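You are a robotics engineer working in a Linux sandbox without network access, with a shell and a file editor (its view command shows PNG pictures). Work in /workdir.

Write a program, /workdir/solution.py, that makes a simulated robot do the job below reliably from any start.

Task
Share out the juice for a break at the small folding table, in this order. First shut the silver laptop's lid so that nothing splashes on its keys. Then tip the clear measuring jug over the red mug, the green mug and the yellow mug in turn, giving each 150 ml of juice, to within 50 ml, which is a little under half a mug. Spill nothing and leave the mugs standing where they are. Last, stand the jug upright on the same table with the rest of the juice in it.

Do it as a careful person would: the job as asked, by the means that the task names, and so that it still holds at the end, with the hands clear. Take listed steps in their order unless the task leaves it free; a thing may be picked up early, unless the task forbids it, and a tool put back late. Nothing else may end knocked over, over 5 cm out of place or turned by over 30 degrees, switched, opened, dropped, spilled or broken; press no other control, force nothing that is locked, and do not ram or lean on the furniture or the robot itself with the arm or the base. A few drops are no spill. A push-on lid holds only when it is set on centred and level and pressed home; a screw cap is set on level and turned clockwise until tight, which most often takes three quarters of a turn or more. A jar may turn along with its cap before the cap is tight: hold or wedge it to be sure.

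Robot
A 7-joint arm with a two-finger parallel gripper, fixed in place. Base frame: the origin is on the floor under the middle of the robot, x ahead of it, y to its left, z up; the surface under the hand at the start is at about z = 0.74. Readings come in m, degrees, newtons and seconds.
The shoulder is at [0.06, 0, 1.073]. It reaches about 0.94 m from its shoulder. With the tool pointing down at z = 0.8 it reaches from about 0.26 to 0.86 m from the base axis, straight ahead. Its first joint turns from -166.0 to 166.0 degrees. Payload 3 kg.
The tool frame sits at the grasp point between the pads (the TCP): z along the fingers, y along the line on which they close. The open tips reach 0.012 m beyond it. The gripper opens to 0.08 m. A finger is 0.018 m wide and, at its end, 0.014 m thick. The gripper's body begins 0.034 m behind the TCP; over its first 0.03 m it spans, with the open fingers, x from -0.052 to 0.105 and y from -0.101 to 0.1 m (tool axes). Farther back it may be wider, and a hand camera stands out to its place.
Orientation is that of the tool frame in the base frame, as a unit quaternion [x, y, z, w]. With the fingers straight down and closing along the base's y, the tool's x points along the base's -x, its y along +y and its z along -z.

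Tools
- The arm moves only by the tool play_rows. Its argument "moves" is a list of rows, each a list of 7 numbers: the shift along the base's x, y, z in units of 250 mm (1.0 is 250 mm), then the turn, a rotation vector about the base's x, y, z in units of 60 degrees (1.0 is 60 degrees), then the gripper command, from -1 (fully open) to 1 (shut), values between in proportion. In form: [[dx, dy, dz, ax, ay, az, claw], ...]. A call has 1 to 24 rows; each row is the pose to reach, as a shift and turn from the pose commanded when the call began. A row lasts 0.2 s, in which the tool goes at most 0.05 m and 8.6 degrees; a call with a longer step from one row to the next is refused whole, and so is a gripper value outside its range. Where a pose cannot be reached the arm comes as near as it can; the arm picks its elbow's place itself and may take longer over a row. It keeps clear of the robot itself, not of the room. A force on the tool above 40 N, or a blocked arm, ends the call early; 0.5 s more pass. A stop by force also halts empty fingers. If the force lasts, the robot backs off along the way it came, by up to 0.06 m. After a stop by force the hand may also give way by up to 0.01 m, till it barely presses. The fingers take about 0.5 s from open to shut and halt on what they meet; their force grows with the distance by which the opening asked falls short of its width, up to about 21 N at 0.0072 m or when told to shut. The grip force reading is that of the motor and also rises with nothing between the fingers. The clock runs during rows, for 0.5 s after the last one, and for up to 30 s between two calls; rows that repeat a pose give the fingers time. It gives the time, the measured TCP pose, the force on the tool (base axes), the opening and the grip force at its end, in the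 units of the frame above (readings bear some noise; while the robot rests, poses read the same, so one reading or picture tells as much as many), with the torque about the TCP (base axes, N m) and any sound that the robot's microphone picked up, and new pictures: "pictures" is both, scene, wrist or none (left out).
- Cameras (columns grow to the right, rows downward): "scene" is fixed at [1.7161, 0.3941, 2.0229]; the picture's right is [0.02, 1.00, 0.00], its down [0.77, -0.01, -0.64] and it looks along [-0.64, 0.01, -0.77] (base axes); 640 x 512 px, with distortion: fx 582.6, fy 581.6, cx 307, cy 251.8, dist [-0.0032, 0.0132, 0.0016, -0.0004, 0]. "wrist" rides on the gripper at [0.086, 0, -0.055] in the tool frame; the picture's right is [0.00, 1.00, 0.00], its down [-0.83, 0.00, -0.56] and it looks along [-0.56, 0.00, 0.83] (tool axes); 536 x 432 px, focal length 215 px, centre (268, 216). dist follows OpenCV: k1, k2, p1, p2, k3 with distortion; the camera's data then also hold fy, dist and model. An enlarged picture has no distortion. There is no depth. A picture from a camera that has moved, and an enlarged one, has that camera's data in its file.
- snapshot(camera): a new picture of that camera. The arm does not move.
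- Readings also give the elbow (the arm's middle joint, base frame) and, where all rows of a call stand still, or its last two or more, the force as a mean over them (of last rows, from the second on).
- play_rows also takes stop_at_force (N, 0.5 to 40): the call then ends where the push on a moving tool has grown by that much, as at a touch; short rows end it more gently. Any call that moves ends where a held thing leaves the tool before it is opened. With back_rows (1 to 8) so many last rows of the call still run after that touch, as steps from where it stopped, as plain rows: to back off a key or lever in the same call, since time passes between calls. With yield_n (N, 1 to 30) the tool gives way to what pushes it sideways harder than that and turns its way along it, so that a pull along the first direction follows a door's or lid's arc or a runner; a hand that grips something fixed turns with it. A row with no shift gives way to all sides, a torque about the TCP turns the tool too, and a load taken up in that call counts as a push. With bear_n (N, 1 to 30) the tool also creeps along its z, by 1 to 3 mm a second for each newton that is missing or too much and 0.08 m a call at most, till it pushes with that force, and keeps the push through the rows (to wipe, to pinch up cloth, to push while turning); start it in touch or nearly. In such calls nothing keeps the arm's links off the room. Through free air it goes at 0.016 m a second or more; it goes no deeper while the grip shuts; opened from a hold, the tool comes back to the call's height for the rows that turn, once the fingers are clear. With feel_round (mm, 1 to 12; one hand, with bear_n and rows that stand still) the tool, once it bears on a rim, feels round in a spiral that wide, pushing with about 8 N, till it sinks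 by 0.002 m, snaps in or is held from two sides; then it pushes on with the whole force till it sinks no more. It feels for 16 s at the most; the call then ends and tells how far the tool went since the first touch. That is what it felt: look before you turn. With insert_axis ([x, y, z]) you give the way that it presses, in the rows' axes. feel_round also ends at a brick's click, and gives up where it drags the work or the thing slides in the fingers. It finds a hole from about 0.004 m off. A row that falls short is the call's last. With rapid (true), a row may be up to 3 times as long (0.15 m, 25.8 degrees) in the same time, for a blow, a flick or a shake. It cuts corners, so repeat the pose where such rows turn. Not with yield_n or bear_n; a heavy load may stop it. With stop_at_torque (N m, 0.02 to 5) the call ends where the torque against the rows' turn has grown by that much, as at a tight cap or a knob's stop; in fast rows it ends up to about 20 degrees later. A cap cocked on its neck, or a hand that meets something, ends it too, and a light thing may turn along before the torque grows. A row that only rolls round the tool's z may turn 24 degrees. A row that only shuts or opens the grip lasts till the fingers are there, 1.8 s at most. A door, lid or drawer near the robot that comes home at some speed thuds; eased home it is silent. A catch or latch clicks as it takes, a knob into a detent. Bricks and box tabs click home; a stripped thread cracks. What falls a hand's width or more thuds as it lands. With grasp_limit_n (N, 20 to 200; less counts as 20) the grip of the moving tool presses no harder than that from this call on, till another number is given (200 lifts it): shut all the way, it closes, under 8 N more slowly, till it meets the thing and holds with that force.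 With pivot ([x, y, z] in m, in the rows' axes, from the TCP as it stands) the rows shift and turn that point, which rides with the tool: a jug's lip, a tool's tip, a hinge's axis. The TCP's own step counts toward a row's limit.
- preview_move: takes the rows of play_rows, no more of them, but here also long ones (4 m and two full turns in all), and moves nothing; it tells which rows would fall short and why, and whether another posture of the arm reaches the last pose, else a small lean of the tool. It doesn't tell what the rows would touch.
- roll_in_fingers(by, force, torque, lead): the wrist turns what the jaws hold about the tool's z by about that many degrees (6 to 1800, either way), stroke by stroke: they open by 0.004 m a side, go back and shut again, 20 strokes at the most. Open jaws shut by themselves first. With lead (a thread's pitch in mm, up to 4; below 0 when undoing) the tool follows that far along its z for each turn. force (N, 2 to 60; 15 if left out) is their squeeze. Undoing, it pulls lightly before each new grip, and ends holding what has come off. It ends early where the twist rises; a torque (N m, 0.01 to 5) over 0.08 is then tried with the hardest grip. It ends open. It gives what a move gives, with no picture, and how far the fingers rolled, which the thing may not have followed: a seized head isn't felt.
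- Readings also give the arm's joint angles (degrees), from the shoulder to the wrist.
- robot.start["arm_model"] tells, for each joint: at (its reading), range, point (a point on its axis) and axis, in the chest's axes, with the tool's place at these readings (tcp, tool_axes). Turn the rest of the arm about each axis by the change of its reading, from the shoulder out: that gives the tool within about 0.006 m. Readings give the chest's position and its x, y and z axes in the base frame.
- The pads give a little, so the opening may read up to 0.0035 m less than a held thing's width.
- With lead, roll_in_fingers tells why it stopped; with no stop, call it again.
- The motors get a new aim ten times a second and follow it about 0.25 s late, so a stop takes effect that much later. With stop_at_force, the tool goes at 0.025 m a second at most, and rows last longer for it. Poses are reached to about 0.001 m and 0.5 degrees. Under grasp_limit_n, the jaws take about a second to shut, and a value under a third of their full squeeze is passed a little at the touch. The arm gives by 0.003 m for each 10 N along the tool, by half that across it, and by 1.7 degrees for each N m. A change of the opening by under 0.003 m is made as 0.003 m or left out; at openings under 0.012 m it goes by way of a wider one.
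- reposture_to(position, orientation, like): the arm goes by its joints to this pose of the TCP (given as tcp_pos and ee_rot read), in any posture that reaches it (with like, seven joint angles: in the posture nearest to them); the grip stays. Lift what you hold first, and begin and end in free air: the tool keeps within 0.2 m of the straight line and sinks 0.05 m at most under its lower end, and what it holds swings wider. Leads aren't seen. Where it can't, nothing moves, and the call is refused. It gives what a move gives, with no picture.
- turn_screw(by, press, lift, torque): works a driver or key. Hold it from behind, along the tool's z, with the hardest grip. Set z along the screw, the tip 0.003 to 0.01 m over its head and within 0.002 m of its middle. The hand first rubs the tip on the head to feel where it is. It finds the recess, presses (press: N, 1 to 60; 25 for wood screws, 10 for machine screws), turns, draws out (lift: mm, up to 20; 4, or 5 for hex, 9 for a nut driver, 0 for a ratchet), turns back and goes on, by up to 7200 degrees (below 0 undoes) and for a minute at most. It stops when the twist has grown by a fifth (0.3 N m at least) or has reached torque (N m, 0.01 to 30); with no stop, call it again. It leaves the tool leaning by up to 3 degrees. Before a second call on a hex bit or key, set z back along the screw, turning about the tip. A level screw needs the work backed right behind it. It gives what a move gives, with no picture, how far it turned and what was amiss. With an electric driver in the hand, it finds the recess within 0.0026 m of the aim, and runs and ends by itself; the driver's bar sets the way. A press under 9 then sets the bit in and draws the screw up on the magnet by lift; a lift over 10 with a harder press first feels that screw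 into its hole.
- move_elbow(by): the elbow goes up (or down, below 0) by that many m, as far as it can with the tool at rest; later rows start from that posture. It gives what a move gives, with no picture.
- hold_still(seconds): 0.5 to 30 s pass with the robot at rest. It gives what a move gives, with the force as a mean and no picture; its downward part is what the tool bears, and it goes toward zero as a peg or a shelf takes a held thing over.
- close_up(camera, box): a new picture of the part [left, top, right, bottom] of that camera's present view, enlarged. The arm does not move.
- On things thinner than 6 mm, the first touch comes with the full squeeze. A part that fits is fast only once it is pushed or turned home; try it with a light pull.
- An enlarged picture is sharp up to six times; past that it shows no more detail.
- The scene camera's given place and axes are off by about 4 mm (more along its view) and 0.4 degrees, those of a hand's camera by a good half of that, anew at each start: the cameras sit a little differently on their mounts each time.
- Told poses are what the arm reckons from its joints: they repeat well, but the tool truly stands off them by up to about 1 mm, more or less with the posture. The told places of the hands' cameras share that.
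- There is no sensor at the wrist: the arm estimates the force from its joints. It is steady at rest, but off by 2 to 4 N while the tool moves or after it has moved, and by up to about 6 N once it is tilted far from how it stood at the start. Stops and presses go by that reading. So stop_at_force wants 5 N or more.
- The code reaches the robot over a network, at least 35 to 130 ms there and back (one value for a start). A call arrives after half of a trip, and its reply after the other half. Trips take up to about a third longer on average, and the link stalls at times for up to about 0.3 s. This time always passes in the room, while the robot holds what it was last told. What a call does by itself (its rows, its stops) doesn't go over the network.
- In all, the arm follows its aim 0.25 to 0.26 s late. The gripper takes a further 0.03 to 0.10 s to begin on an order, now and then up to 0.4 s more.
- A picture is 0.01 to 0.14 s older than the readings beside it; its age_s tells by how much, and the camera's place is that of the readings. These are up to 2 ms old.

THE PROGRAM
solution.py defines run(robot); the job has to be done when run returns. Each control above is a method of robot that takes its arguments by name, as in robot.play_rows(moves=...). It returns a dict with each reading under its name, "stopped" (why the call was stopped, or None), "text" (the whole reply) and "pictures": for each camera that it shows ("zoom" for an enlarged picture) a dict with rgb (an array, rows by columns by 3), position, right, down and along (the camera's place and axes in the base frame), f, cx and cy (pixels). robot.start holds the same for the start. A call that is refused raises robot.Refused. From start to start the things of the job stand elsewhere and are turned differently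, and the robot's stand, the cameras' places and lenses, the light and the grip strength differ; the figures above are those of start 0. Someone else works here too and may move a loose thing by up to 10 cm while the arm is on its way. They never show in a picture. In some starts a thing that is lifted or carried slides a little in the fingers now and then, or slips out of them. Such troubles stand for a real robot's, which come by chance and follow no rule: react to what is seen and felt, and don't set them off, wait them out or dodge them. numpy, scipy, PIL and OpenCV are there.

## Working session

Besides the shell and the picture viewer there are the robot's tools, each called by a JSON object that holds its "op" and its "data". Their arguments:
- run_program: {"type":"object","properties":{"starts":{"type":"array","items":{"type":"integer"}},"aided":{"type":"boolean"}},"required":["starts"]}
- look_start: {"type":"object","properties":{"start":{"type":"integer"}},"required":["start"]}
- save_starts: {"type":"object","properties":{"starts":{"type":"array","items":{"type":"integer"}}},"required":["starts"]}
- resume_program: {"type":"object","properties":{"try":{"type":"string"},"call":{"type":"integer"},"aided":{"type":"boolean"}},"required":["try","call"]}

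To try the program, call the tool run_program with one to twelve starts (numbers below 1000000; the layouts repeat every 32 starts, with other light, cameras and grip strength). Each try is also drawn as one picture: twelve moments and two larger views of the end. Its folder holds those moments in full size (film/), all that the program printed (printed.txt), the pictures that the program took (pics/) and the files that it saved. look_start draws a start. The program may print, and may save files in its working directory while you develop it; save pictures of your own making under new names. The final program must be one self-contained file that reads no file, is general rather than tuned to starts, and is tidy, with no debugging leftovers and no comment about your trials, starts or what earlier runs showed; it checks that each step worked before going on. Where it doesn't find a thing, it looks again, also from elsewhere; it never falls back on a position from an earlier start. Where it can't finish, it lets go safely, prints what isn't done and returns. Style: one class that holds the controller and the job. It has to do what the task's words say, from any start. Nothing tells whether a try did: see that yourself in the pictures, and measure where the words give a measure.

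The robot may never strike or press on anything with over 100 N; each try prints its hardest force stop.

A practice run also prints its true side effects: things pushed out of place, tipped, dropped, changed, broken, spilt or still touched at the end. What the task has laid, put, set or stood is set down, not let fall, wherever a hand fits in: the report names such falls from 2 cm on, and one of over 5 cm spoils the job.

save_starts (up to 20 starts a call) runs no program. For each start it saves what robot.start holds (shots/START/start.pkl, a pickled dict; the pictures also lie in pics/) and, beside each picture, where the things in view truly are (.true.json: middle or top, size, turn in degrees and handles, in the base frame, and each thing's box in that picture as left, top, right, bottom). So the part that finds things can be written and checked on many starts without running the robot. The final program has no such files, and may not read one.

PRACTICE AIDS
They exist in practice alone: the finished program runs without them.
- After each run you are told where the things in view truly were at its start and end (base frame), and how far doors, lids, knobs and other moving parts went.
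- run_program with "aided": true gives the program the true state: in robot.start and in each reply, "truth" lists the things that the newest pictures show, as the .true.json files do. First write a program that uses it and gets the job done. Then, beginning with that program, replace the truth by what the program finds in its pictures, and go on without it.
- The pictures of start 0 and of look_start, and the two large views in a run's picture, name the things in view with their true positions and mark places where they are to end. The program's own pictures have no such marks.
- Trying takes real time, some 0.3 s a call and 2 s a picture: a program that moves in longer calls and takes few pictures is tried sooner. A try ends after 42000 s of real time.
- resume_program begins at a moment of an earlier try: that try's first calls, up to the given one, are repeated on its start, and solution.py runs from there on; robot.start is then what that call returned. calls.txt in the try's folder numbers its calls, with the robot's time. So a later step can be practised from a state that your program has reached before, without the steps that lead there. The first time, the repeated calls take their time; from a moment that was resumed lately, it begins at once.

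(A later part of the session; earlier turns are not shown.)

```bash
cd /workdir && cat src/c_see.py
```

```text
    # ------------------------------------------------------------------ taking pictures

    @staticmethod
    def white_balance(pic):
        """Colour gains that make the pale things in a picture grey."""
        rgb = pic["rgb"].reshape(-1, 3).astype(float)
        high, low = rgb.max(1), rgb.min(1)
        pale = rgb[(high > 140) & (high < 250) & (low > 0.65 * high)]
        if len(pale) < 500:
            return np.ones(3)
        tint = np.median(pale, 0)
        return tint.mean() / tint

    @staticmethod
    def carried(pic, pose):
        """A camera's data after the camera has been moved by a pose."""
        axes = {key: pose[:3, :3] @ pic[key] for key in ("right", "down", "along")}
        return {**pic, **axes, "position": pose[:3, :3] @ pic["position"] + pose[:3, 3]}

    def developed(self, pic, camera):
        """The picture with its true viewpoint, balanced colours and their HSV form."""
        colour = (pic["rgb"] * self.gains[camera] / 255).astype(np.float32)
        hsv = cv2.cvtColor(cv2.GaussianBlur(colour, (0, 0), 0.7), cv2.COLOR_RGB2HSV)
        hsv[..., 0] = (hsv[..., 0] + 90) % 360 - 90
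        position = pic["position"] + (camera == "wrist") * self.mount_error @ camera_axes(pic)
        return {**pic, "position": position, "colour": colour, "hsv": hsv}

    def fit_mount(self, pic):
        """How far the hand camera sits off its told place, in its axes, from the open fingers."""
        edges = np.r_[FINGER_EDGES, FINGER_EDGES * [1, -1, 1]]
        along = np.linspace(0.1, 0.9, 8)[:, None]
        errors = grid(*[np.arange(-0.0075, 0.008, 0.0015)] * 2, np.arange(-0.012, 0.0125, 0.0015))
        for spread, step, keep in ((2, 0.0006, 20), (0, 0.0002, 5)):
            def score(x, maps=self.edge_maps(pic, spread, 0.02)):
                start, end = np.split(project(pic, edges - (x @ camera_axes(pic))[:, None, None]), 2, 2)
                return self.edge_support(maps, start + along * (end - start), end - start).mean((1, 2))

            errors, support = self.climb(score, errors[np.argsort(-score(errors))[:keep]], [step] * 3)
        return errors[0] * (support[0] > 0.45)

    def snapshot(self, camera):
        return self.developed(self.robot.snapshot(camera=camera)["pictures"][camera], camera)

    def close_up(self, centre, radius):
        """An enlarged picture from the hand of a ball round a point."""
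        view = self.carried(self.hand_camera, self.measured_pose())
        pixels = project(view, centre + radius * np.r_[np.eye(3), -np.eye(3)])
        size = np.array(view["rgb"].shape[1::-1])
        low = np.clip(pixels.min(0), 0, size - 40)
        high = np.clip(pixels.max(0), low + 40, size)
        answer = self.robot.close_up(camera="wrist", box=[int(v) for v in (*low, *high)])
        return self.developed(answer["pictures"]["zoom"], "wrist")

    def in_view(self, poses, points):
        """For each tool pose, whether the hand camera has all the points clear of the fingers."""
        pixels = project(self.hand_camera, place(np.linalg.inv(poses), points))
        fingers = project(self.hand_camera, np.array([0.012, 0, FINGER_TIP]))[1]
        return (within(self.hand_camera, pixels, 3) & (pixels[..., 1] < fingers)).all(-1)

    def look_at(self, foot, radius, height, back, side=0.0):
        """Bring the hand camera over a round patch of the table, nearer the robot and aside.

        Returns whether the arm found a way to do so.
        """
        outward = unit((foot - self.shoulder) * [1, 1, 0])
        ring = foot + radius * heading(np.linspace(0, 2 * np.pi, 12, endpoint=False))
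        ring = np.r_[ring, ring + MUG_HEIGHT * UP]
        if self.hold is None:
            yaw, lean, nearer = (grid.ravel() for grid in np.meshgrid(
                np.radians(np.arange(-90, 91, 30)), np.radians([0, 12, 24]), [0, 0.05, 0.1, -0.05]))
            eyes = foot + height * UP + side * np.cross(UP, outward) - (back + nearer[:, None]) * outward
            poses = turn(np.cross(outward, UP), lean) @ hand_down(bearing(-outward) + yaw)
            poses = shift(eyes) @ poses @ shift(-self.hand_camera["position"])
            cost = 30 * np.abs(nearer) + 0.3 * np.abs(yaw) + 20 * ~self.in_view(poses, ring)
        else:
            # The jug stays upright, and the patch is seen past it on the side of its handle.
            yaw, past, ahead = (grid.ravel() for grid in np.meshgrid(
                np.radians(np.arange(0, 360, 15)), (0.03, 0.06), (0.03, 0.06)))
            eye = place(np.linalg.inv(self.hold), self.hand_camera["position"][None])[0]
            patch = eye + np.c_[past + side, -np.sign(eye[1]) * ahead, -np.full_like(past, eye[2])]
            jugs = turn(UP, yaw) @ shift(-patch)
            rise = max(self.carry_height() - self.table, height - eye[2] - 0.05)
            poses = shift(foot + rise * UP) @ jugs @ np.linalg.inv(self.hold)
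            cost = 20 * ~self.in_view(poses, ring) + 10 * (past + ahead)
        return self.go_to_best(poses[:, None], cost + self.effort(poses[:, None])) is not None

    # ------------------------------------------------------------------ reading pictures

    @staticmethod
    def colour_mask(pic, name):
        low, high, saturation, brightness = COLOURS[name]
        hue, sat, value = np.moveaxis(pic["hsv"], -1, 0)
        return ((hue > low) & (hue < high) & (sat > saturation) & (value > brightness)).astype("f4")

    @staticmethod
    def colourfulness(pic, name):
        """A smooth measure of how strongly each pixel has a colour."""
        red, green, blue = np.moveaxis(cv2.GaussianBlur(pic["colour"], (0, 0), 0.8), -1, 0)
        excess = {"red": red - green, "green": green - (red + blue) / 2,
                  "yellow": green - blue, "juice": red - (green + blue) / 2}[name]
        return excess / ((red + green + blue) / 3 + 0.08)

    @staticmethod
    def edge_maps(pic, spread, knee):
        """Edge strength (0 to 1) in twelve directions, widened by so many pixels."""
        image = cv2.GaussianBlur(np.log(pic["colour"] + 0.08), (0, 0), 0.8)
        dx, dy = (cv2.Sobel(image, -1, *order, scale=1 / 8) for order in ((1, 0), (0, 1)))
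        busy = cv2.blur(np.minimum(np.sqrt((dx * dx + dy * dy).mean(-1)), 4 * knee), (21, 21))
        column, row = np.meshgrid(*[np.arange(-6.0, 7)] * 2)
        disc = cv2.getStructuringElement(cv2.MORPH_ELLIPSE, (2 * spread + 1,) * 2)
        maps = []
        for angle in np.arange(12) * np.pi / 12:
            c, s = float(np.cos(angle)), float(np.sin(angle))
            line = np.exp(-(column * c + row * s) ** 2 / 18 - (row * c - column * s) ** 2 / 0.6)
            across = cv2.filter2D(dy * c - dx * s, -1, line / line.sum())
            along = cv2.filter2D(np.abs(dx * c + dy * s), -1, line / line.sum())
            strength = np.maximum(np.sqrt((across ** 2).mean(-1)) - along.mean(-1), 0)
            maps.append(cv2.dilate(strength / (strength + knee + busy), disc))
        return np.pad(np.array(maps), ((0, 0), (1, 1), (1, 1)))

    @staticmethod
    def edge_support(maps, pixels, directions):
        """The strength of edges that run through these pixels in these directions."""
        layer = np.rint(bearing(directions) * 12 / np.pi).astype(int) % 12
        column = np.clip(pixels[..., 0] + 1.5, 0, maps.shape[2] - 1).astype(int)
        row = np.clip(pixels[..., 1] + 1.5, 0, maps.shape[1] - 1).astype(int)
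        return maps[layer, row, column]

    @staticmethod
    def fit_ring(ring, guess, slack, views, reaches):
        """Fit a level ring to the edge at which the views' images fall off outwards.

        ring(x) gives its points in the order of ROUND. Returns x and the share that was found.
        """
        guess = np.array(guess, float)
        best, share = guess, 0.0
        for reach in reaches:
            marks = []
            for pic, image in views:
                points = ring(best)
                pixels = project(pic, points)
                along = unit(np.roll(pixels, -1, 0) - np.roll(pixels, 1, 0))
                normals = along[:, ::-1] * [1, -1]
                normals *= (normals * (project(pic, points + 0.001 * ROUND) - pixels)).sum(-1)[:, None]
                steps = np.linspace(-reach, reach, 41)
                lines = pixels[:, None] + 1000 * steps[:, None] * normals[:, None]
                fall = -gaussian_filter1d(sample(image, lines), 1.0, axis=1, order=1, mode="nearest")
                edges = lines[np.arange(len(lines)), fall.argmax(1)]
                sharp = fall.max(1) / (50 * reach) > 0.015
                marks.append((pic, edges, normals / (normals ** 2).sum(-1, keepdims=True),
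                              sharp & within(pic, lines).all(1)))

            def misfit(x, marks=marks):
                """Distances in mm from the ring to the edges, and from the guess in slacks."""
                parts = [((project(pic, ring(x)) - edges) * normals).sum(-1)[used]
                         for pic, edges, normals, used in marks]
                return np.concatenate(parts + [(x - guess) / slack])

            fit = least_squares(misfit, best, x_scale=slack, loss="cauchy", f_scale=150 * reach, max_nfev=20)
            best = fit.x
            share = (np.abs(fit.fun[:-len(best)]) < 0.8).sum() / (len(ROUND) * len(views))
        return best, share

    @staticmethod
    def climb(score, guesses, steps, rounds=12):
        """Improve each of some guesses by random steps. Returns them and their scores, best first."""
        rng, guesses = np.random.default_rng(0), guesses.copy()
        scores = score(guesses)
        for _ in range(rounds):
            trials = guesses[:, None] + rng.normal(size=(len(guesses), 24, len(steps))) * steps
            tried = score(trials.reshape(-1, len(steps))).reshape(len(guesses), -1)
            better = tried.max(1) > scores
            guesses[better] = trials[better, tried.argmax(1)[better]]
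            scores = np.maximum(scores, tried.max(1))
        order = np.argsort(-scores)
        return guesses[order], scores[order]

    def spot(self, thing, pics, centre, span):
        """The likeliest places of a mug or the jug within a span of a point, the best first."""
        radius, heights, hollow = MUG_RADIUS, (0.02, 0.045, 0.07), MUG_HEIGHT
        if thing == "jug":
            radius, heights, hollow = JUG_BORE, (0.012, 0.03, 0.048), JUG_HEIGHT + 0.06
        steps = np.arange(-span, span, 0.008)
        feet = np.stack(np.meshgrid(centre[0] + steps, centre[1] + steps, self.table), -1)[:, :, 0]
        scores = []
        for pic in pics:
            mask = self.colour_mask(pic, "juice" if thing == "jug" else thing)
            facing = bearing(pic["position"] - feet)

            def cover(spots):
                return np.mean([sample(mask, project(pic, feet + r * heading(facing + a) + z * UP))
                                for r, a, z in spots], 0)

            wall = cover(itertools.product([radius], (-1.1, -0.5, 0, 0.5, 1.1), heights))
            sides = [cover(itertools.product([radius + 0.02], [a], heights)) for a in (-1.6, 1.6)]
            front = cover(itertools.product([radius + 0.02], (-0.7, 0, 0.7), [0]))
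            above = cover(itertools.product([0.02], (2.2, 3.1, 4.1), [hollow]))
            scores.append(np.maximum(wall - 0.4 * (sum(sides) + front + above), 0))
        total, clearest = np.sum(scores, 0), np.max(scores, 0)
        total = cv2.GaussianBlur(total, (0, 0), 1.0)
        peaks = (total == cv2.dilate(total, np.ones((11, 11)))) & (clearest > 0.35)
        peaks &= np.linalg.norm((feet - self.shoulder)[..., :2], axis=-1) < 1.0
        return feet[peaks][np.argsort(-total[peaks])]

    # ------------------------------------------------------------------ the mugs

    def fit_mug(self, mug, pic, near):
        """The foot of a mug near a point, from the glaze ring on its rim; None if not there."""
        image = self.colourfulness(pic, mug)
        mask = cv2.GaussianBlur(self.colour_mask(pic, mug), (0, 0), 1.5)
        steps = np.arange(-0.03, 0.031, 0.0015)
        rims = near + MUG_HEIGHT * UP + grid(steps, steps, np.arange(-0.02, 0.021, 0.005))
        outer, inner = (sample(mask, project(pic, rims[:, None] + radius * ROUND[::2]))
                        for radius in (MUG_GLAZE_RING + 0.001, MUG_GLAZE_RING - 0.0018))
        score = (outer - inner).mean(-1)
        if score.max() < 0.2:
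            return None
        rim, share = self.fit_ring(lambda x: x + MUG_GLAZE_RING * ROUND, rims[score.argmax()],
                                   np.full(3, 0.01), [(pic, -image)], (0.003, 0.0015))
        return rim - MUG_HEIGHT * UP if share > 0.5 else None

    def mug_handle(self, mug, pic, foot):
        """The bearing of a mug's handle, or None if it is out of sight."""
        angles = np.radians(np.arange(0, 360, 3))
        arc = ((0.05, 0.079), (0.058, 0.077), (0.066, 0.071), (0.071, 0.061))
        points = np.array([foot + r * heading(angles) + z * UP for r, z in arc])
        rays = points - pic["position"]
        behind = [np.linalg.norm((points + rays * (foot[2] + z - points[..., 2:]) / rays[..., 2:]
                                  - foot)[..., :2], axis=-1) for z in np.linspace(0, MUG_HEIGHT, 12)]
        free = np.min(behind, 0) > MUG_RADIUS + 0.003
        hits = (sample(self.colour_mask(pic, mug), project(pic, points)) * free).sum(0)
        score = gaussian_filter1d(hits / np.maximum(free.sum(0), 2), 1.5, mode="wrap")
        return angles[score.argmax()] if score.max() > 0.5 else None

    def mug_content(self, pic, foot):
        """The juice in a mug, from where its surface meets the white wall; None if unclear."""
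        levels = np.arange(MUG_FLOOR, MUG_HEIGHT - 0.004, 0.00025)[:, None, None]
        edge = foot + mug_bore(levels) * ROUND + levels * UP
        rays = pic["position"] - edge
        at_rim = edge + rays * (MUG_HEIGHT - levels) / rays[..., 2:]
        seen = np.linalg.norm((at_rim - foot)[..., :2], axis=-1) < MUG_BORE[1] - 0.002
        count = np.maximum(seen.sum(-1), 12)
        image, mask = self.colourfulness(pic, "juice"), self.colour_mask(pic, "juice in a mug")
        inside, outside = (sample(image, project(pic, edge + step * ROUND)) for step in (-0.0005, 0.0005))
        contrast = (np.minimum(inside - outside, 0.5) * seen).sum(-1) / count
        filled = (sample(mask, project(pic, edge - 0.003 * ROUND)) * seen).sum(-1) / count
        best = np.argmax(contrast * (filled > 0.5))
        if filled[best] > 0.5 and contrast[best] > 0.05:
            return float(mug_volume(levels[best, 0, 0]))
        return 0.0 if filled[0] < 0.3 and seen[0].sum() > 12 else None

    # ------------------------------------------------------------------ the jug

    def fit_standing_jug(self, pics, near):
        """The foot of the jug near a point and the level of its juice; None if it is not there."""
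        def ring(x, more=0.0):
            return (x + self.table * UP)[..., None, :] + (jug_bore(x[..., 2]) + more)[..., None, None] * ROUND

        steps = np.arange(-0.032, 0.033, 0.004)
        surfaces = grid(near[0] + steps, near[1] + steps, np.arange(0.008, 0.125, 0.006))
        views, score = [], 0
        for pic in pics:
            mask = cv2.GaussianBlur(self.colour_mask(pic, "juice"), (0, 0), 1.0)
            image = np.clip(self.colourfulness(pic, "juice"), 0, 0.7) * (0.5 + 0.5 * mask)
            inside, outside = (sample(image, project(pic, ring(surfaces, more)[:, ::3]))
                               for more in (-0.003, 0.003))
            score = score + np.clip(inside - outside, -0.1, 0.2).mean(-1) / len(pics)
            views.append((pic, image))
        if score.max() < 0.05:
            return None
        x, share = self.fit_ring(ring, surfaces[score.argmax()], np.full(3, 0.01), views, (0.005, 0.002))
        return (np.r_[x[:2], self.table], x[2]) if share > 0.4 else None

    @staticmethod
    def jug_outline(jugs, pic):
        """Pixels and directions of the edges of rim, handle, wall and foot for poses of the jug."""
        eye = place(np.linalg.inv(jugs), pic["position"][None])

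        def wall(z, azimuth, depth=JUG_WALL):
            return (jug_bore(z, azimuth) + depth)[..., None] * heading(azimuth) + np.asarray(z)[..., None] * UP

        azimuth = np.pi + np.radians(np.r_[-170:-45:8, -42:43:3, 50:171:8]) + 0 * eye[..., 0]
        rim = [wall(JUG_HEIGHT, azimuth + step, JUG_WALL / 2) for step in (0, 0.01)]

        spine = np.insert(HANDLE_SPINE, 1, 0, axis=1)
        run = unit(np.gradient(spine, axis=0))
        deep, normal = np.cross(run, Y), unit(np.cross(run, spine - eye))
        a, b = HANDLE_HALF_WIDTH * normal[..., 1:2], HANDLE_HALF_DEPTH * (normal * deep).sum(-1, keepdims=True)
        offset = (HANDLE_HALF_WIDTH * a * Y + HANDLE_HALF_DEPTH * b * deep) / np.hypot(a, b)
        handle = [(spine + side * offset, spine + side * offset + 0.001 * run) for side in (1, -1)]

        graze = np.arccos(np.minimum((jug_bore(eye[..., 2]) + JUG_WALL) / np.hypot(eye[..., 0], eye[..., 1]), 1))
        z = np.linspace(0.01, 0.1, 7)
        sides = [(wall(z, azimuth), wall(z + 0.001, azimuth))
                 for azimuth in (bearing(eye) + graze, bearing(eye) - graze)]
        azimuth = bearing(eye) + graze * np.linspace(-0.9, 0.9, 10)
        foot = wall(0.002, azimuth), wall(0.002, azimuth + 0.01)

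        pixels, ahead = (project(pic, place(jugs, np.concatenate(parts, 1)))
                         for parts in zip(rim, *handle, *sides, foot))
        return pixels, ahead - pixels

    def jug_support(self, poses, pics, spread):
        """A function that tells how well the pictures' edges bear out the jug poses(x)."""
        maps = [self.edge_maps(pic, spread, 0.004) for pic in pics]

        def score(x):
            return np.mean([self.edge_support(edges, *self.jug_outline(poses(x), pic)).mean(-1)
                            for pic, edges in zip(pics, maps)], 0)
        return score

    def fit_jug_handle(self, pics, foot):
        """The jug's foot and the bearing of its handle, and that bearing's lead over others."""
        def poses(x):
            return shift(foot + x[:, :3]) @ turn(UP, x[:, 3])

        steps = (-0.0012, 0, 0.0012)
        x = grid(steps, steps, (-0.003, 0, 0.003), np.radians(np.arange(0, 360, 1.5)))
        score = self.jug_support(poses, pics, 2)(x)
        best = x[score.argmax()]
        lead = score.max() - score[np.abs(wrap(x[:, 3] - best[3])) > 0.35].max()
        x = self.climb(self.jug_support(poses, pics, 1), x[np.argsort(-score)[:8]],
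                       [0.0004, 0.0004, 0.0008, 0.006])[0][0]
        return foot + x[:3] * [1, 1, 0], x[3], lead

    def fit_held_jug(self, pic, jug, pivot):
        """The pose of a jug that may have turned and slid a little round a point, and its support."""
        def poses(x):
            return jug @ shift(pivot + x[:, 3:]) @ turn(x[:, :3]) @ shift(-pivot)

        pixels = self.jug_outline(jug[None], pic)[0][0]
        seen = within(pic, pixels, 15) & (pixels[:, 1] < project(self.hand_camera, PALM_EDGE)[1] - 15)
        x = grid(np.radians(np.arange(-12, 13, 3)), np.radians(np.arange(-6, 7, 2)), [0], [0],
                 np.arange(-0.004, 0.0041, 0.002), np.arange(-0.015, 0.0061, 0.003))
        likely = np.array([0.07, 0.07, 0.03, 0.002, 0.004, 0.008])
        for spread, step, keep in ((3, 0.12, 24), (1, 0.06, 12), (0, 0.03, 8)):
            def score(x, maps=self.edge_maps(pic, spread, 0.004)):
                return (self.edge_support(maps, *self.jug_outline(poses(x), pic))[:, seen].mean(-1)
                        - 0.02 * np.log1p((x / likely) ** 2).sum(-1))

            x, scores = self.climb(score, x[np.argsort(-score(x))[:keep]], step * likely, 10)
        return poses(x[:3].mean(0, keepdims=True))[0], scores[0]

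    # ------------------------------------------------------------------ the laptop

    @staticmethod
    def laptop_corners(laptops):
        """The corners (n, 8, 3) of the lid's face and of the base for (x, y, yaw, lid angle)."""
        x, y, yaw, angle = laptops.T
        angle = np.abs(angle)
        front, across = heading(yaw)[:, None], heading(yaw + np.pi / 2)[:, None]
        cos, sin = np.cos(angle)[:, None, None], np.sin(angle)[:, None, None]
        depth = LAPTOP_DEPTH * np.array([0, 1, 1, 0])[:, None]
        hinge = (np.stack([x, y, np.full_like(x, HINGE_HEIGHT)], -1)[:, None]
                 + LAPTOP_HALF_WIDTH * np.array([-1, -1, 1, 1])[:, None] * across)
        lid = hinge + depth * (cos * front + sin * UP) + LID_FACE * (cos * UP - sin * front)
        return np.concatenate([lid, hinge + depth * front], 1)

    def laptop_support(self, laptops, pics, maps, count):
        """How well the pictures' edges bear out the lid's sides and the base's front."""
        corners = self.laptop_corners(laptops) + self.table * UP
        along = (np.arange(count)[:, None] + 0.5) / count
        total = 0
        for pic, edges in zip(pics, maps):
            pixels = project(pic, corners).astype("f4")
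            start = pixels[:, [0, 1, 2, 3, 5], None]
            sides = pixels[:, [1, 2, 3, 0, 6], None] - start
            support = self.edge_support(edges, start + along.astype("f4") * sides, sides).mean(-1)
            support = np.sqrt(support * np.minimum(np.linalg.norm(sides[:, :, 0], axis=-1) / 30, 1))
            total = total + support @ [0.22, 0.22, 0.22, 0.22, 0.12]
        return total / len(pics)

    def lid_plainness(self, laptops, pics):
        """The share of each lid's face that looks like bare metal: smooth, grey and not dark."""
        lid = self.laptop_corners(laptops)[:, :4] + self.table * UP
        a, b = (grid.reshape(-1, 1) for grid in np.meshgrid(*[(0.17, 0.39, 0.61, 0.83)] * 2))
        points = lid[:, :1] + a * (lid[:, 1:2] - lid[:, :1]) + b * (lid[:, 3:] - lid[:, :1])
        return np.mean([sample(self.plain_grey(pic), project(pic, points)).mean(-1) for pic in pics], 0)

    @staticmethod
    def plain_grey(pic):
        value = cv2.GaussianBlur(np.log(pic["hsv"][..., 2] + 0.08), (0, 0), 0.7)
        ripple = cv2.morphologyEx(value, cv2.MORPH_GRADIENT, np.ones((5, 5)))
        return ((ripple < 0.13) & (pic["hsv"][..., 1] < 0.27) & (pic["hsv"][..., 2] > 0.16)).astype("f4")

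    def refine_laptops(self, laptops, pics, stages):
        """Climb from guesses of the laptop's pose. Returns the best pose and its score."""
        for spread, step, keep in stages:
            maps = [self.edge_maps(pic, spread, 0.015) for pic in pics]
            laptops, score = self.climb(lambda x, maps=maps: self.laptop_support(x, pics, maps, 14),
                                        laptops, step * np.array([1, 1, 5, 5]))
            score *= 0.5 + 0.5 * self.lid_plainness(laptops, pics)
            order = np.argsort(-score)[:keep]
            laptops, score = laptops[order], score[order]
        return np.r_[laptops[0, :3], abs(laptops[0, 3])], score[0]

    def search_laptop(self, pics, centre):
        """The laptop's pose anywhere near a point, and its score."""
        steps = np.arange(-0.7, 0.7, 0.018)
        middles = np.stack(np.meshgrid(centre[0] + steps, centre[1] + steps, self.table + 0.07), -1)
        middles = middles.reshape(-1, 3)
        middles = middles[np.linalg.norm((middles - self.shoulder)[:, :2], axis=-1) < 1.15]
        plain = np.mean([sample(cv2.blur(self.plain_grey(pic), (15, 15)), project(pic, middles))
                         for pic in pics], 0)
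        middles = middles[np.argsort(-plain)[:2000]]
        maps = [self.edge_maps(pic, 4, 0.015) for pic in pics]
        found, scores = [], []
        for yaw, angle in itertools.product(np.radians(np.arange(0, 360, 7.5)),
                                            np.radians(np.arange(4, 77, 12))):
            hinges = middles - 0.5 * LAPTOP_DEPTH * np.cos(angle) * heading(yaw)
            laptops = np.c_[hinges[:, :2], np.tile([yaw, angle], (len(hinges), 1))]
            score = self.laptop_support(laptops, pics, maps, 6)
            best = np.argsort(-score)[:12]
            found.append(laptops[best])
            scores.append(score[best])
        found = np.concatenate(found)
        score = np.concatenate(scores) * (0.5 + 0.5 * self.lid_plainness(found, pics))
        return self.refine_laptops(found[np.argsort(-score)[:200]], pics,
                                   ((2, 0.006, 30), (1, 0.002, 1)))
```

```bash
cd /workdir && cat src/d_plan.py src/e_job.py
```

```text
    # ------------------------------------------------------------------ planning a pour

    def capacity(self, tilt, roll=0.0):
        """What the jug can hold at this tilt, its spout rolled aside by an angle."""
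        up = (turn(Y, -np.radians(tilt)) @ turn(UP, roll))[2, :3]
        azimuth = np.pi + np.linspace(-0.7, 0.7, 57)
        rim = jug_bore(JUG_HEIGHT, azimuth)[:, None] * heading(azimuth) + JUG_HEIGHT * UP
        return 0.008 * np.clip(((rim @ up).min() - self.jug_cells @ up) / 0.002 + 0.5, 0, 1).sum()

    def brim_tilt(self, volume, roll=0.0):
        """The tilt at which this much juice stands level with the lip."""
        tilts = np.arange(86.0, 0, -2)
        return np.interp(volume, [self.capacity(tilt, roll) for tilt in tilts], tilts)

    def tipped(self, hold, lip, way, tilt, roll):
        """Tool poses that put the jug's lip there, tipped towards the bearing way."""
        jug = turn(UP, way + np.pi) @ turn(Y, -np.radians(tilt)) @ turn(UP, roll)
        return shift(lip) @ jug @ shift(-LIP) @ np.linalg.inv(hold)

    def lift_needed(self, hold, poses, mug):
        """How far poses must rise for the jug and the hand to clear everything below them."""
        points = place(poses @ hold, self.jug_skin)
        floor = np.maximum(self.floor(points, 0.012, snug=mug), self.table + LAPTOP_HEIGHT)
        balls = place(poses, HAND[:, :3])
        return np.maximum((floor + 0.007 - points[..., 2]).max(-1),
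                          (self.floor(balls, 0.04) + HAND[:, 3] + 0.01 - balls[..., 2]).max(-1))

    def carry_height(self):
        """The height of the jug's foot when it is carried."""
        return self.table + MUG_HEIGHT + 0.025

    def approach(self, hold, mug, way, roll, ready, peak):
        """Paths from the upright jug to the ready tilt over a mug, and on to the peak tilt.

        Returns the paths and the heights of the lip over the rim while it pours.
        """
        way, roll = way[:, None], roll[:, None]
        rim = self.places[mug] + MUG_HEIGHT * UP
        pouring = self.tipped(hold, rim, way, np.linspace(ready, peak, 4), roll)
        gaps = np.maximum(self.lift_needed(hold, pouring, mug), LEAST_DROP)
        pouring[..., 2, 3] += gaps
        gap = gaps[:, 0]

        # The upright jug hangs from about where the wrist will be, and swings back under it.
        t = np.linspace(0, 1, 13)[:-1]
        tipping = self.tipped(hold, rim, way, ready * ease(t / 0.8), roll)
        wrist = place(tipping[:, [0, -1]], HAND[-1:, :3])[:, :, 0] * [1, 1, 0]
        outward = wrist[:, 1] - self.shoulder
        distance = np.linalg.norm(outward, axis=-1, keepdims=True)
        hover = self.shoulder + unit(outward) * np.clip(distance, 0.42, 0.72) - wrist[:, 0]
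        tipping[..., :3, 3] += hover[:, None] * (1 - ease(t / 0.7))[:, None]
        top = self.carry_height() + JUG_HEIGHT - rim[2]
        lift = gap[:, None] + (top - gap[:, None]) * (1 - ease((t - 0.2) / 0.8))
        lift = np.maximum(lift, self.lift_needed(hold, tipping, None) + 0.004)
        tipping[..., 2, 3] += np.maximum.accumulate(lift[:, ::-1], axis=1)[:, ::-1]
        return np.concatenate([tipping, pouring], 1), gaps

    def pour_options(self, hold, mug, ready, peak):
        """Ways of pouring into a mug: their bearings, rolls, paths, lip heights and costs."""
        way, roll = grid(np.radians(np.arange(0, 360, 15)), np.radians([0, -7, 7, -14, 14])).T
        paths, gaps = self.approach(hold, mug, way, roll, ready, peak + 1)
        drop = gaps[:, 1:].mean(-1)
        cost = 1.5 * (roll / np.radians(7)) ** 2 + 150 * (drop - LEAST_DROP)
        return way, roll, paths, gaps, np.where(drop < 0.07, cost, np.inf)

    def tilts_for(self, juice, amount, roll=0.0):
        """The tilt just short of pouring, and the one that pours this much."""
        return (self.brim_tilt(juice, roll) + min(self.tilt_bias - TILT_BIAS, 1.0) - READY_MARGIN,
                self.brim_tilt(juice - amount, roll) + self.tilt_bias)

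    def grasp_options(self):
        """Tool poses round the jug's rim and handle, each with the cost of the pours left to do."""
        jug = shift(self.places["jug"]) @ turn(UP, self.handles["jug"])
        kept, self.hold = self.hold, None
        grasps, costs = [], []
        for side, lean in itertools.product((1, -1), np.radians([0, -12, 12])):
            palm = PALM_DEPTH * np.cos(lean) - PALM_HALF_WIDTH * abs(np.sin(lean))
            grasp = (shift([GRIP_RADIUS, 0, JUG_HEIGHT + 0.004 - palm])
                     @ hand_down(side * np.pi / 2) @ turn(Y, lean))
            self.hold = self.sagged(np.linalg.inv(grasp))
            cost, juice = 2.5 * (lean != 0), self.juice
            for mug in (mug for mug in MUGS if mug not in self.done):
                paths, _, own = self.pour_options(self.hold, mug, *self.tilts_for(juice, SERVING))[2:]
                own += self.strain(paths, self.posture_for(paths[:, 0])) + self.trespass(paths)
                cost += min(own.min(), 100)
                juice -= SERVING
            grasps.append(jug @ grasp)
            costs.append(cost)
        self.hold = kept
        return np.array(grasps), np.array(costs)

    @staticmethod
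    def sagged(hold):
        """The hold as it is to be expected once the jug hangs from the fingers."""
        pivot = np.linalg.inv(hold)[:3, 3]
        return hold @ shift(pivot) @ turn(Y, -GRIP_SAG) @ shift(-pivot)

    # ------------------------------------------------------------------ finding things

    def middle(self):
        """The middle of the things found so far, on the table."""
        return np.r_[np.median(list(self.places.values()), 0)[:2], self.table]

    def overview(self, side=0.0):
        """Pictures of the table from the hand, high above it, and from the room."""
        self.look_at(self.middle(), 0.2, 0.52, 0.2, side)
        return [self.snapshot("wrist"), self.snapshot("scene")]

    def survey(self):
        """Find the mugs, the jug and the laptop."""
        pics = [self.developed(pic, name) for name, pic in self.robot.start["pictures"].items()]
        for span in (1.0, 0.6):
            for mug in MUGS:
                centre = self.middle() if span < 1 and self.places else self.shoulder
                self.places.update((mug, near) for near in self.spot(mug, pics, centre, span)[:1])
            if not self.places:
                self.places["jug"] = self.on_table[0]
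            if span == 1:
                pics = self.overview()
        self.places["jug"] = next(iter(self.spot("jug", pics, self.middle(), 0.5)), self.middle())
        self.laptop = self.search_laptop(pics, self.middle())[0]
        for mug in MUGS:
            self.find(mug)
        self.table = np.median([foot[2] for foot in self.on_table[1:]])
        for foot in self.places.values():
            foot[2] = self.table

    def find(self, thing):
        """Measure a mug or the jug where it was last seen, else look all over the table for it."""
        measure = self.measure_jug if thing == "jug" else lambda near: self.measure_mug(thing, near)
        if thing in self.places and measure(self.places[thing]):
            return
        for side in (0.0, 0.18, -0.18):
            if any(measure(near) for near in self.spot(thing, self.overview(side), self.middle(), 0.6)[:3]):
                return
        raise RuntimeError(f"the {thing if thing == 'jug' else thing + ' mug'} was not found")

    def measure_mug(self, mug, near):
        """Look into a mug that stands at or near a point. Returns whether it was there."""
        for side in (0.0, 0.04, -0.04):
            near = np.r_[near[:2], self.table]
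            if not self.look_at(near, 0.045, 0.3, 0.04, side):
                continue
            pic = self.close_up(near + 0.06 * UP, 0.085)
            foot = self.fit_mug(mug, pic, near)
            if foot is None:
                others = self.spot(mug, [self.snapshot("wrist")], near, 0.15)
                if not len(others):
                    return False
                near = others[0]
                continue
            handle, content = self.mug_handle(mug, pic, foot), self.mug_content(pic, foot)
            if handle is not None or np.linalg.norm(foot - self.places.get(mug, 0)) > 0.008:
                self.handles[mug] = handle
            self.places[mug] = near = np.r_[foot[:2], self.table]
            self.on_table.append(foot)
            if content is not None:
                self.served[mug] = content
                return True
        return False

    def measure_jug(self, near):
        """Look at the jug, at or near a point, from several sides. Returns whether it was there."""
        pics = []
        for back, side in ((0.05, 0.08), (0.05, -0.08), (0.12, 0.0), (0.0, 0.0), (0.0, 0.11), (0.0, -0.11)):
            if not self.look_at(near, 0.1, 0.36, back, side):
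                continue
            pic = self.close_up(near + 0.08 * UP, 0.13)
            found = self.fit_standing_jug([pic], near)
            if found is None:
                others = self.spot("jug", [self.snapshot("wrist")], near, 0.15)
                if not len(others):
                    return False
                near, pics = others[0], []
                continue
            pics = [*pics[-2:], pic] if np.linalg.norm(found[0] - near) < 0.008 else [pic]
            near = found[0]
            found = self.fit_standing_jug(pics, near) if len(pics) > 1 else None
            if found:
                self.places["jug"], self.handles["jug"], lead = self.fit_jug_handle(pics, found[0])
                self.juice = jug_volume(found[1])
                if lead > 0.05:
                    self.on_table.append(self.places["jug"])
                    return True
        return False

    def find_laptop(self):
        """Measure the laptop from two sides; search anew while it is not where it was thought."""
        for side in (0.0, 0.18, -0.18, 0.0):
            middle = self.laptop_corners(self.laptop[None])[0, 4:].mean(0) * [1, 1, 0] + self.table * UP
            pics = []
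            for aside in (0.1, -0.1):
                self.look_at(middle, 0.19, 0.42, 0.22, aside)
                pics.append(self.snapshot("wrist"))
            guesses = self.laptop + np.random.default_rng(0).normal(size=(80, 4)) * [0.02, 0.02, 0.1, 0.1]
            self.laptop, score = self.refine_laptops(guesses, pics, ((3, 0.008, 20), (1, 0.002, 5), (0, 0.0007, 1)))
            if score > 0.4:
                self.on_table += list(self.laptop_corners(self.laptop[None])[0, 4:])
                return
            self.laptop = self.search_laptop(self.overview(side), self.middle())[0]
        raise RuntimeError("the laptop was not found")

    # ------------------------------------------------------------------ the laptop's lid

    def lid_paths(self):
        """Arcs on which the shut fingers can press the lid down, and their costs."""
        x, y, yaw, angle = self.laptop
        hinge, front, across = np.array([x, y, self.table + HINGE_HEIGHT]), heading(yaw), heading(yaw + np.pi / 2)
        radius, aside, roll, lean = (grid.ravel() for grid in np.meshgrid(
            (0.185, 0.15), (0, -0.05, 0.05, -0.1, 0.1), np.radians(np.arange(-90, 91, 30)), np.radians([0, 14, 28])))
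        angles = np.r_[angle + 0.15, np.linspace(angle + 0.15, 0, 8)][:, None]
        tips = (hinge + aside[:, None, None] * across + (LID_FACE + FINGER_TIP) * UP
                + radius[:, None, None] * (np.cos(angles) * front + np.sin(angles) * UP))
        tips[:, 0, 2] += 0.07
        outward = unit((tips[:, -1] - self.shoulder) * [1, 1, 0])
        paths = shift(tips) @ (turn(np.cross(outward, UP), lean) @ hand_down(bearing(-outward) + roll))[:, None]
        balls = place(paths, HAND[:, :3])
        gap = (balls[..., 2] - HAND[:, 3] - np.maximum(self.floor(balls, 0.055), self.table + 0.03)).min((1, 2))
        cost = self.effort(paths) + 5 * np.abs(aside) + 30 * (0.185 - radius) + 60 * np.maximum(0, 0.03 - gap)
        return paths, np.where(gap > 0.005, cost, np.inf)

    def shut_laptop(self):
        for _ in range(4):
            self.find_laptop()
            if self.laptop[3] < np.radians(3):
                self.done.add("laptop")
                return
            paths, cost = self.lid_paths()
            self.claw = SHUT
            index = self.go_to_best(paths, cost)
            if index is None:
                raise RuntimeError("the laptop's lid is out of reach")
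            path = paths[index]
            self.move(path[1])
            stopped = self.glide(path[2:], (0.008, 1.0))
            for _ in range(10):
                before = self.reading["tcp_pos"][2]
                stopped = stopped or self.play(np.array([shift(-0.004 * UP) @ self.aim] * 2))
                sunk, above = before - self.reading["tcp_pos"][2], self.reading["tcp_pos"][2] - path[-1, 2, 3]
                if stopped or above < -0.008 or (sunk < 0.0008 and above < 0.005):
                    break
            self.move(shift((path[0, 2, 3] - self.aim[2, 3]) * UP) @ self.aim)
            self.claw = OPEN
            self.laptop[3] = 0.0
        raise RuntimeError("the laptop's lid does not stay shut")

    # ------------------------------------------------------------------ holding the jug

    def jug_is_there(self):
        """Whether the hand camera shows the jug where it is thought to be."""
        found = self.fit_standing_jug([self.snapshot("wrist")], self.places["jug"])
        if found is None or np.linalg.norm(found[0] - self.places["jug"]) > 0.005:
            return False
        self.juice = (self.juice + jug_volume(found[1])) / 2
        return True

    def pick_up_jug(self):
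        for _ in range(5):
            self.find("jug")
            grasps, cost = self.grasp_options()
            paths = shift(np.outer([0.11, 0.055, 0, 0.125], UP)) @ grasps[:, None]
            self.claw = AJAR
            index = self.go_to_best(paths, cost + self.effort(paths))
            if index is None:
                raise RuntimeError("the jug's handle is out of reach")
            above, near, grasp, lifted = paths[index]
            if self.jug_is_there():
                self.move(near)
                if self.jug_is_there() and not self.glide(grasp, (0.005, 1.0), stop_at_force=8):
                    self.grip(SHUT)
                    if abs(self.reading["grip_width"] - GRIP_WIDTH) < 0.004:
                        jug = shift(self.places["jug"]) @ turn(UP, self.handles["jug"])
                        self.hold = self.sagged(np.linalg.inv(self.measured_pose()) @ jug)
                        self.move(lifted, (0.008, 1.0))
                        if self.check_hold():
                            return
                        continue
                    self.grip(AJAR)
                self.move(above)
        raise RuntimeError("the jug could not be picked up")

    def check_hold(self):
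        """Measure how the jug hangs in the fingers. Returns whether it is held well enough to pour."""
        tool = self.measured_pose()
        jug, support = self.fit_held_jug(self.snapshot("wrist"), tool @ self.hold, np.linalg.inv(self.hold)[:3, 3])
        if support > 0.4:
            seen = np.linalg.inv(tool) @ jug
            slid = np.linalg.norm(place(seen, self.jug_skin) - place(self.hold, self.jug_skin), axis=-1).max()
            self.hold = seen if slid > 0.005 else between(self.hold, seen, 0.4)
        return abs(self.reading["grip_width"] - GRIP_WIDTH) < 0.004

    def upright(self, foot, handle):
        """Tool poses that hold the jug upright with its foot there and its handle at a bearing."""
        return shift(foot) @ turn(UP, handle) @ np.linalg.inv(self.hold)

    def stand_jug(self):
        home = self.places["jug"]
        inward = unit((self.middle() - home) * [1, 1, 0])
        handle, step = (grid.ravel() for grid in np.meshgrid(np.radians(np.arange(0, 360, 15)), (0.015, 0.0)))
        feet = home + step[:, None] * inward
        low = self.upright(feet, handle)
        paths = shift(np.outer([self.carry_height() - self.table, 0.012, 0], UP)) @ low[:, None]
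        free = (self.floor(place(low @ self.hold, self.jug_skin), 0.01) == self.table).all(-1)
        index = self.go_to_best(paths, np.where(free, self.effort(paths) + (step == 0), np.inf))
        if index is None:
            raise RuntimeError("no place for the jug is in reach")
        self.move(paths[index, 1], (0.012, 1.0))
        self.glide(shift(-0.018 * UP) @ self.aim, (0.002, 1.0), stop_at_force=6)
        self.grip(AJAR)
        self.places["jug"], self.handles["jug"], self.hold = feet[index], handle[index], None
        self.move(shift(0.11 * UP) @ self.aim, (0.012, 1.0))

    # ------------------------------------------------------------------ pouring

    def pour(self, mug, amount):
        """Tip about this much into a mug. Returns the greatest tilt and the spout's roll."""
        ready, peak = self.tilts_for(self.juice, amount)
        way, roll, paths, gaps, cost = self.pour_options(self.hold, mug, ready, peak)
        index = self.go_to_best(paths, cost + self.effort(paths))
        if index is None:
            raise RuntimeError(f"the {mug} mug is out of reach")
        way_in = paths[index, :-3]
        top = self.tilts_for(self.juice, amount, roll[index])[1]
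        tilts = ready + (top - ready) * POUR_PROFILE
        gap = np.interp(tilts, np.linspace(ready, peak + 1, 4), gaps[index])
        rows = self.tipped(self.hold, self.places[mug] + (MUG_HEIGHT + gap[:, None]) * UP,
                           way[index], tilts, roll[index])
        self.move(way_in[1:])
        self.play(rows)
        self.play(rows[[-1] * 3])
        self.move(way_in[::-1])
        return top, roll[index]

    def serve(self, mug):
        self.find(mug)
        for _ in range(4):
            before = self.served[mug]
            if before >= TOP_UP_BELOW:
                break
            self.check_hold()
            tilt, roll = self.pour(mug, SERVING - before)
            self.find(mug)
            self.juice -= self.served[mug] - before
            self.tilt_bias = tilt - self.brim_tilt(self.juice, roll)
        if abs(self.served[mug] - SERVING) <= TOLERANCE:
            self.done.add(mug)

    def run(self):
        try:
            self.survey()
            self.shut_laptop()
            self.pick_up_jug()
            for mug in MUGS:
                self.serve(mug)
            self.stand_jug()
            self.done.add("jug")
        except (RuntimeError, self.robot.Refused) as trouble:
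            print("Stopped:", trouble)
            if self.hold is not None:
                self.stand_jug()
        print("done", self.done)


def run(robot):
    JuiceRound(robot).run()
```

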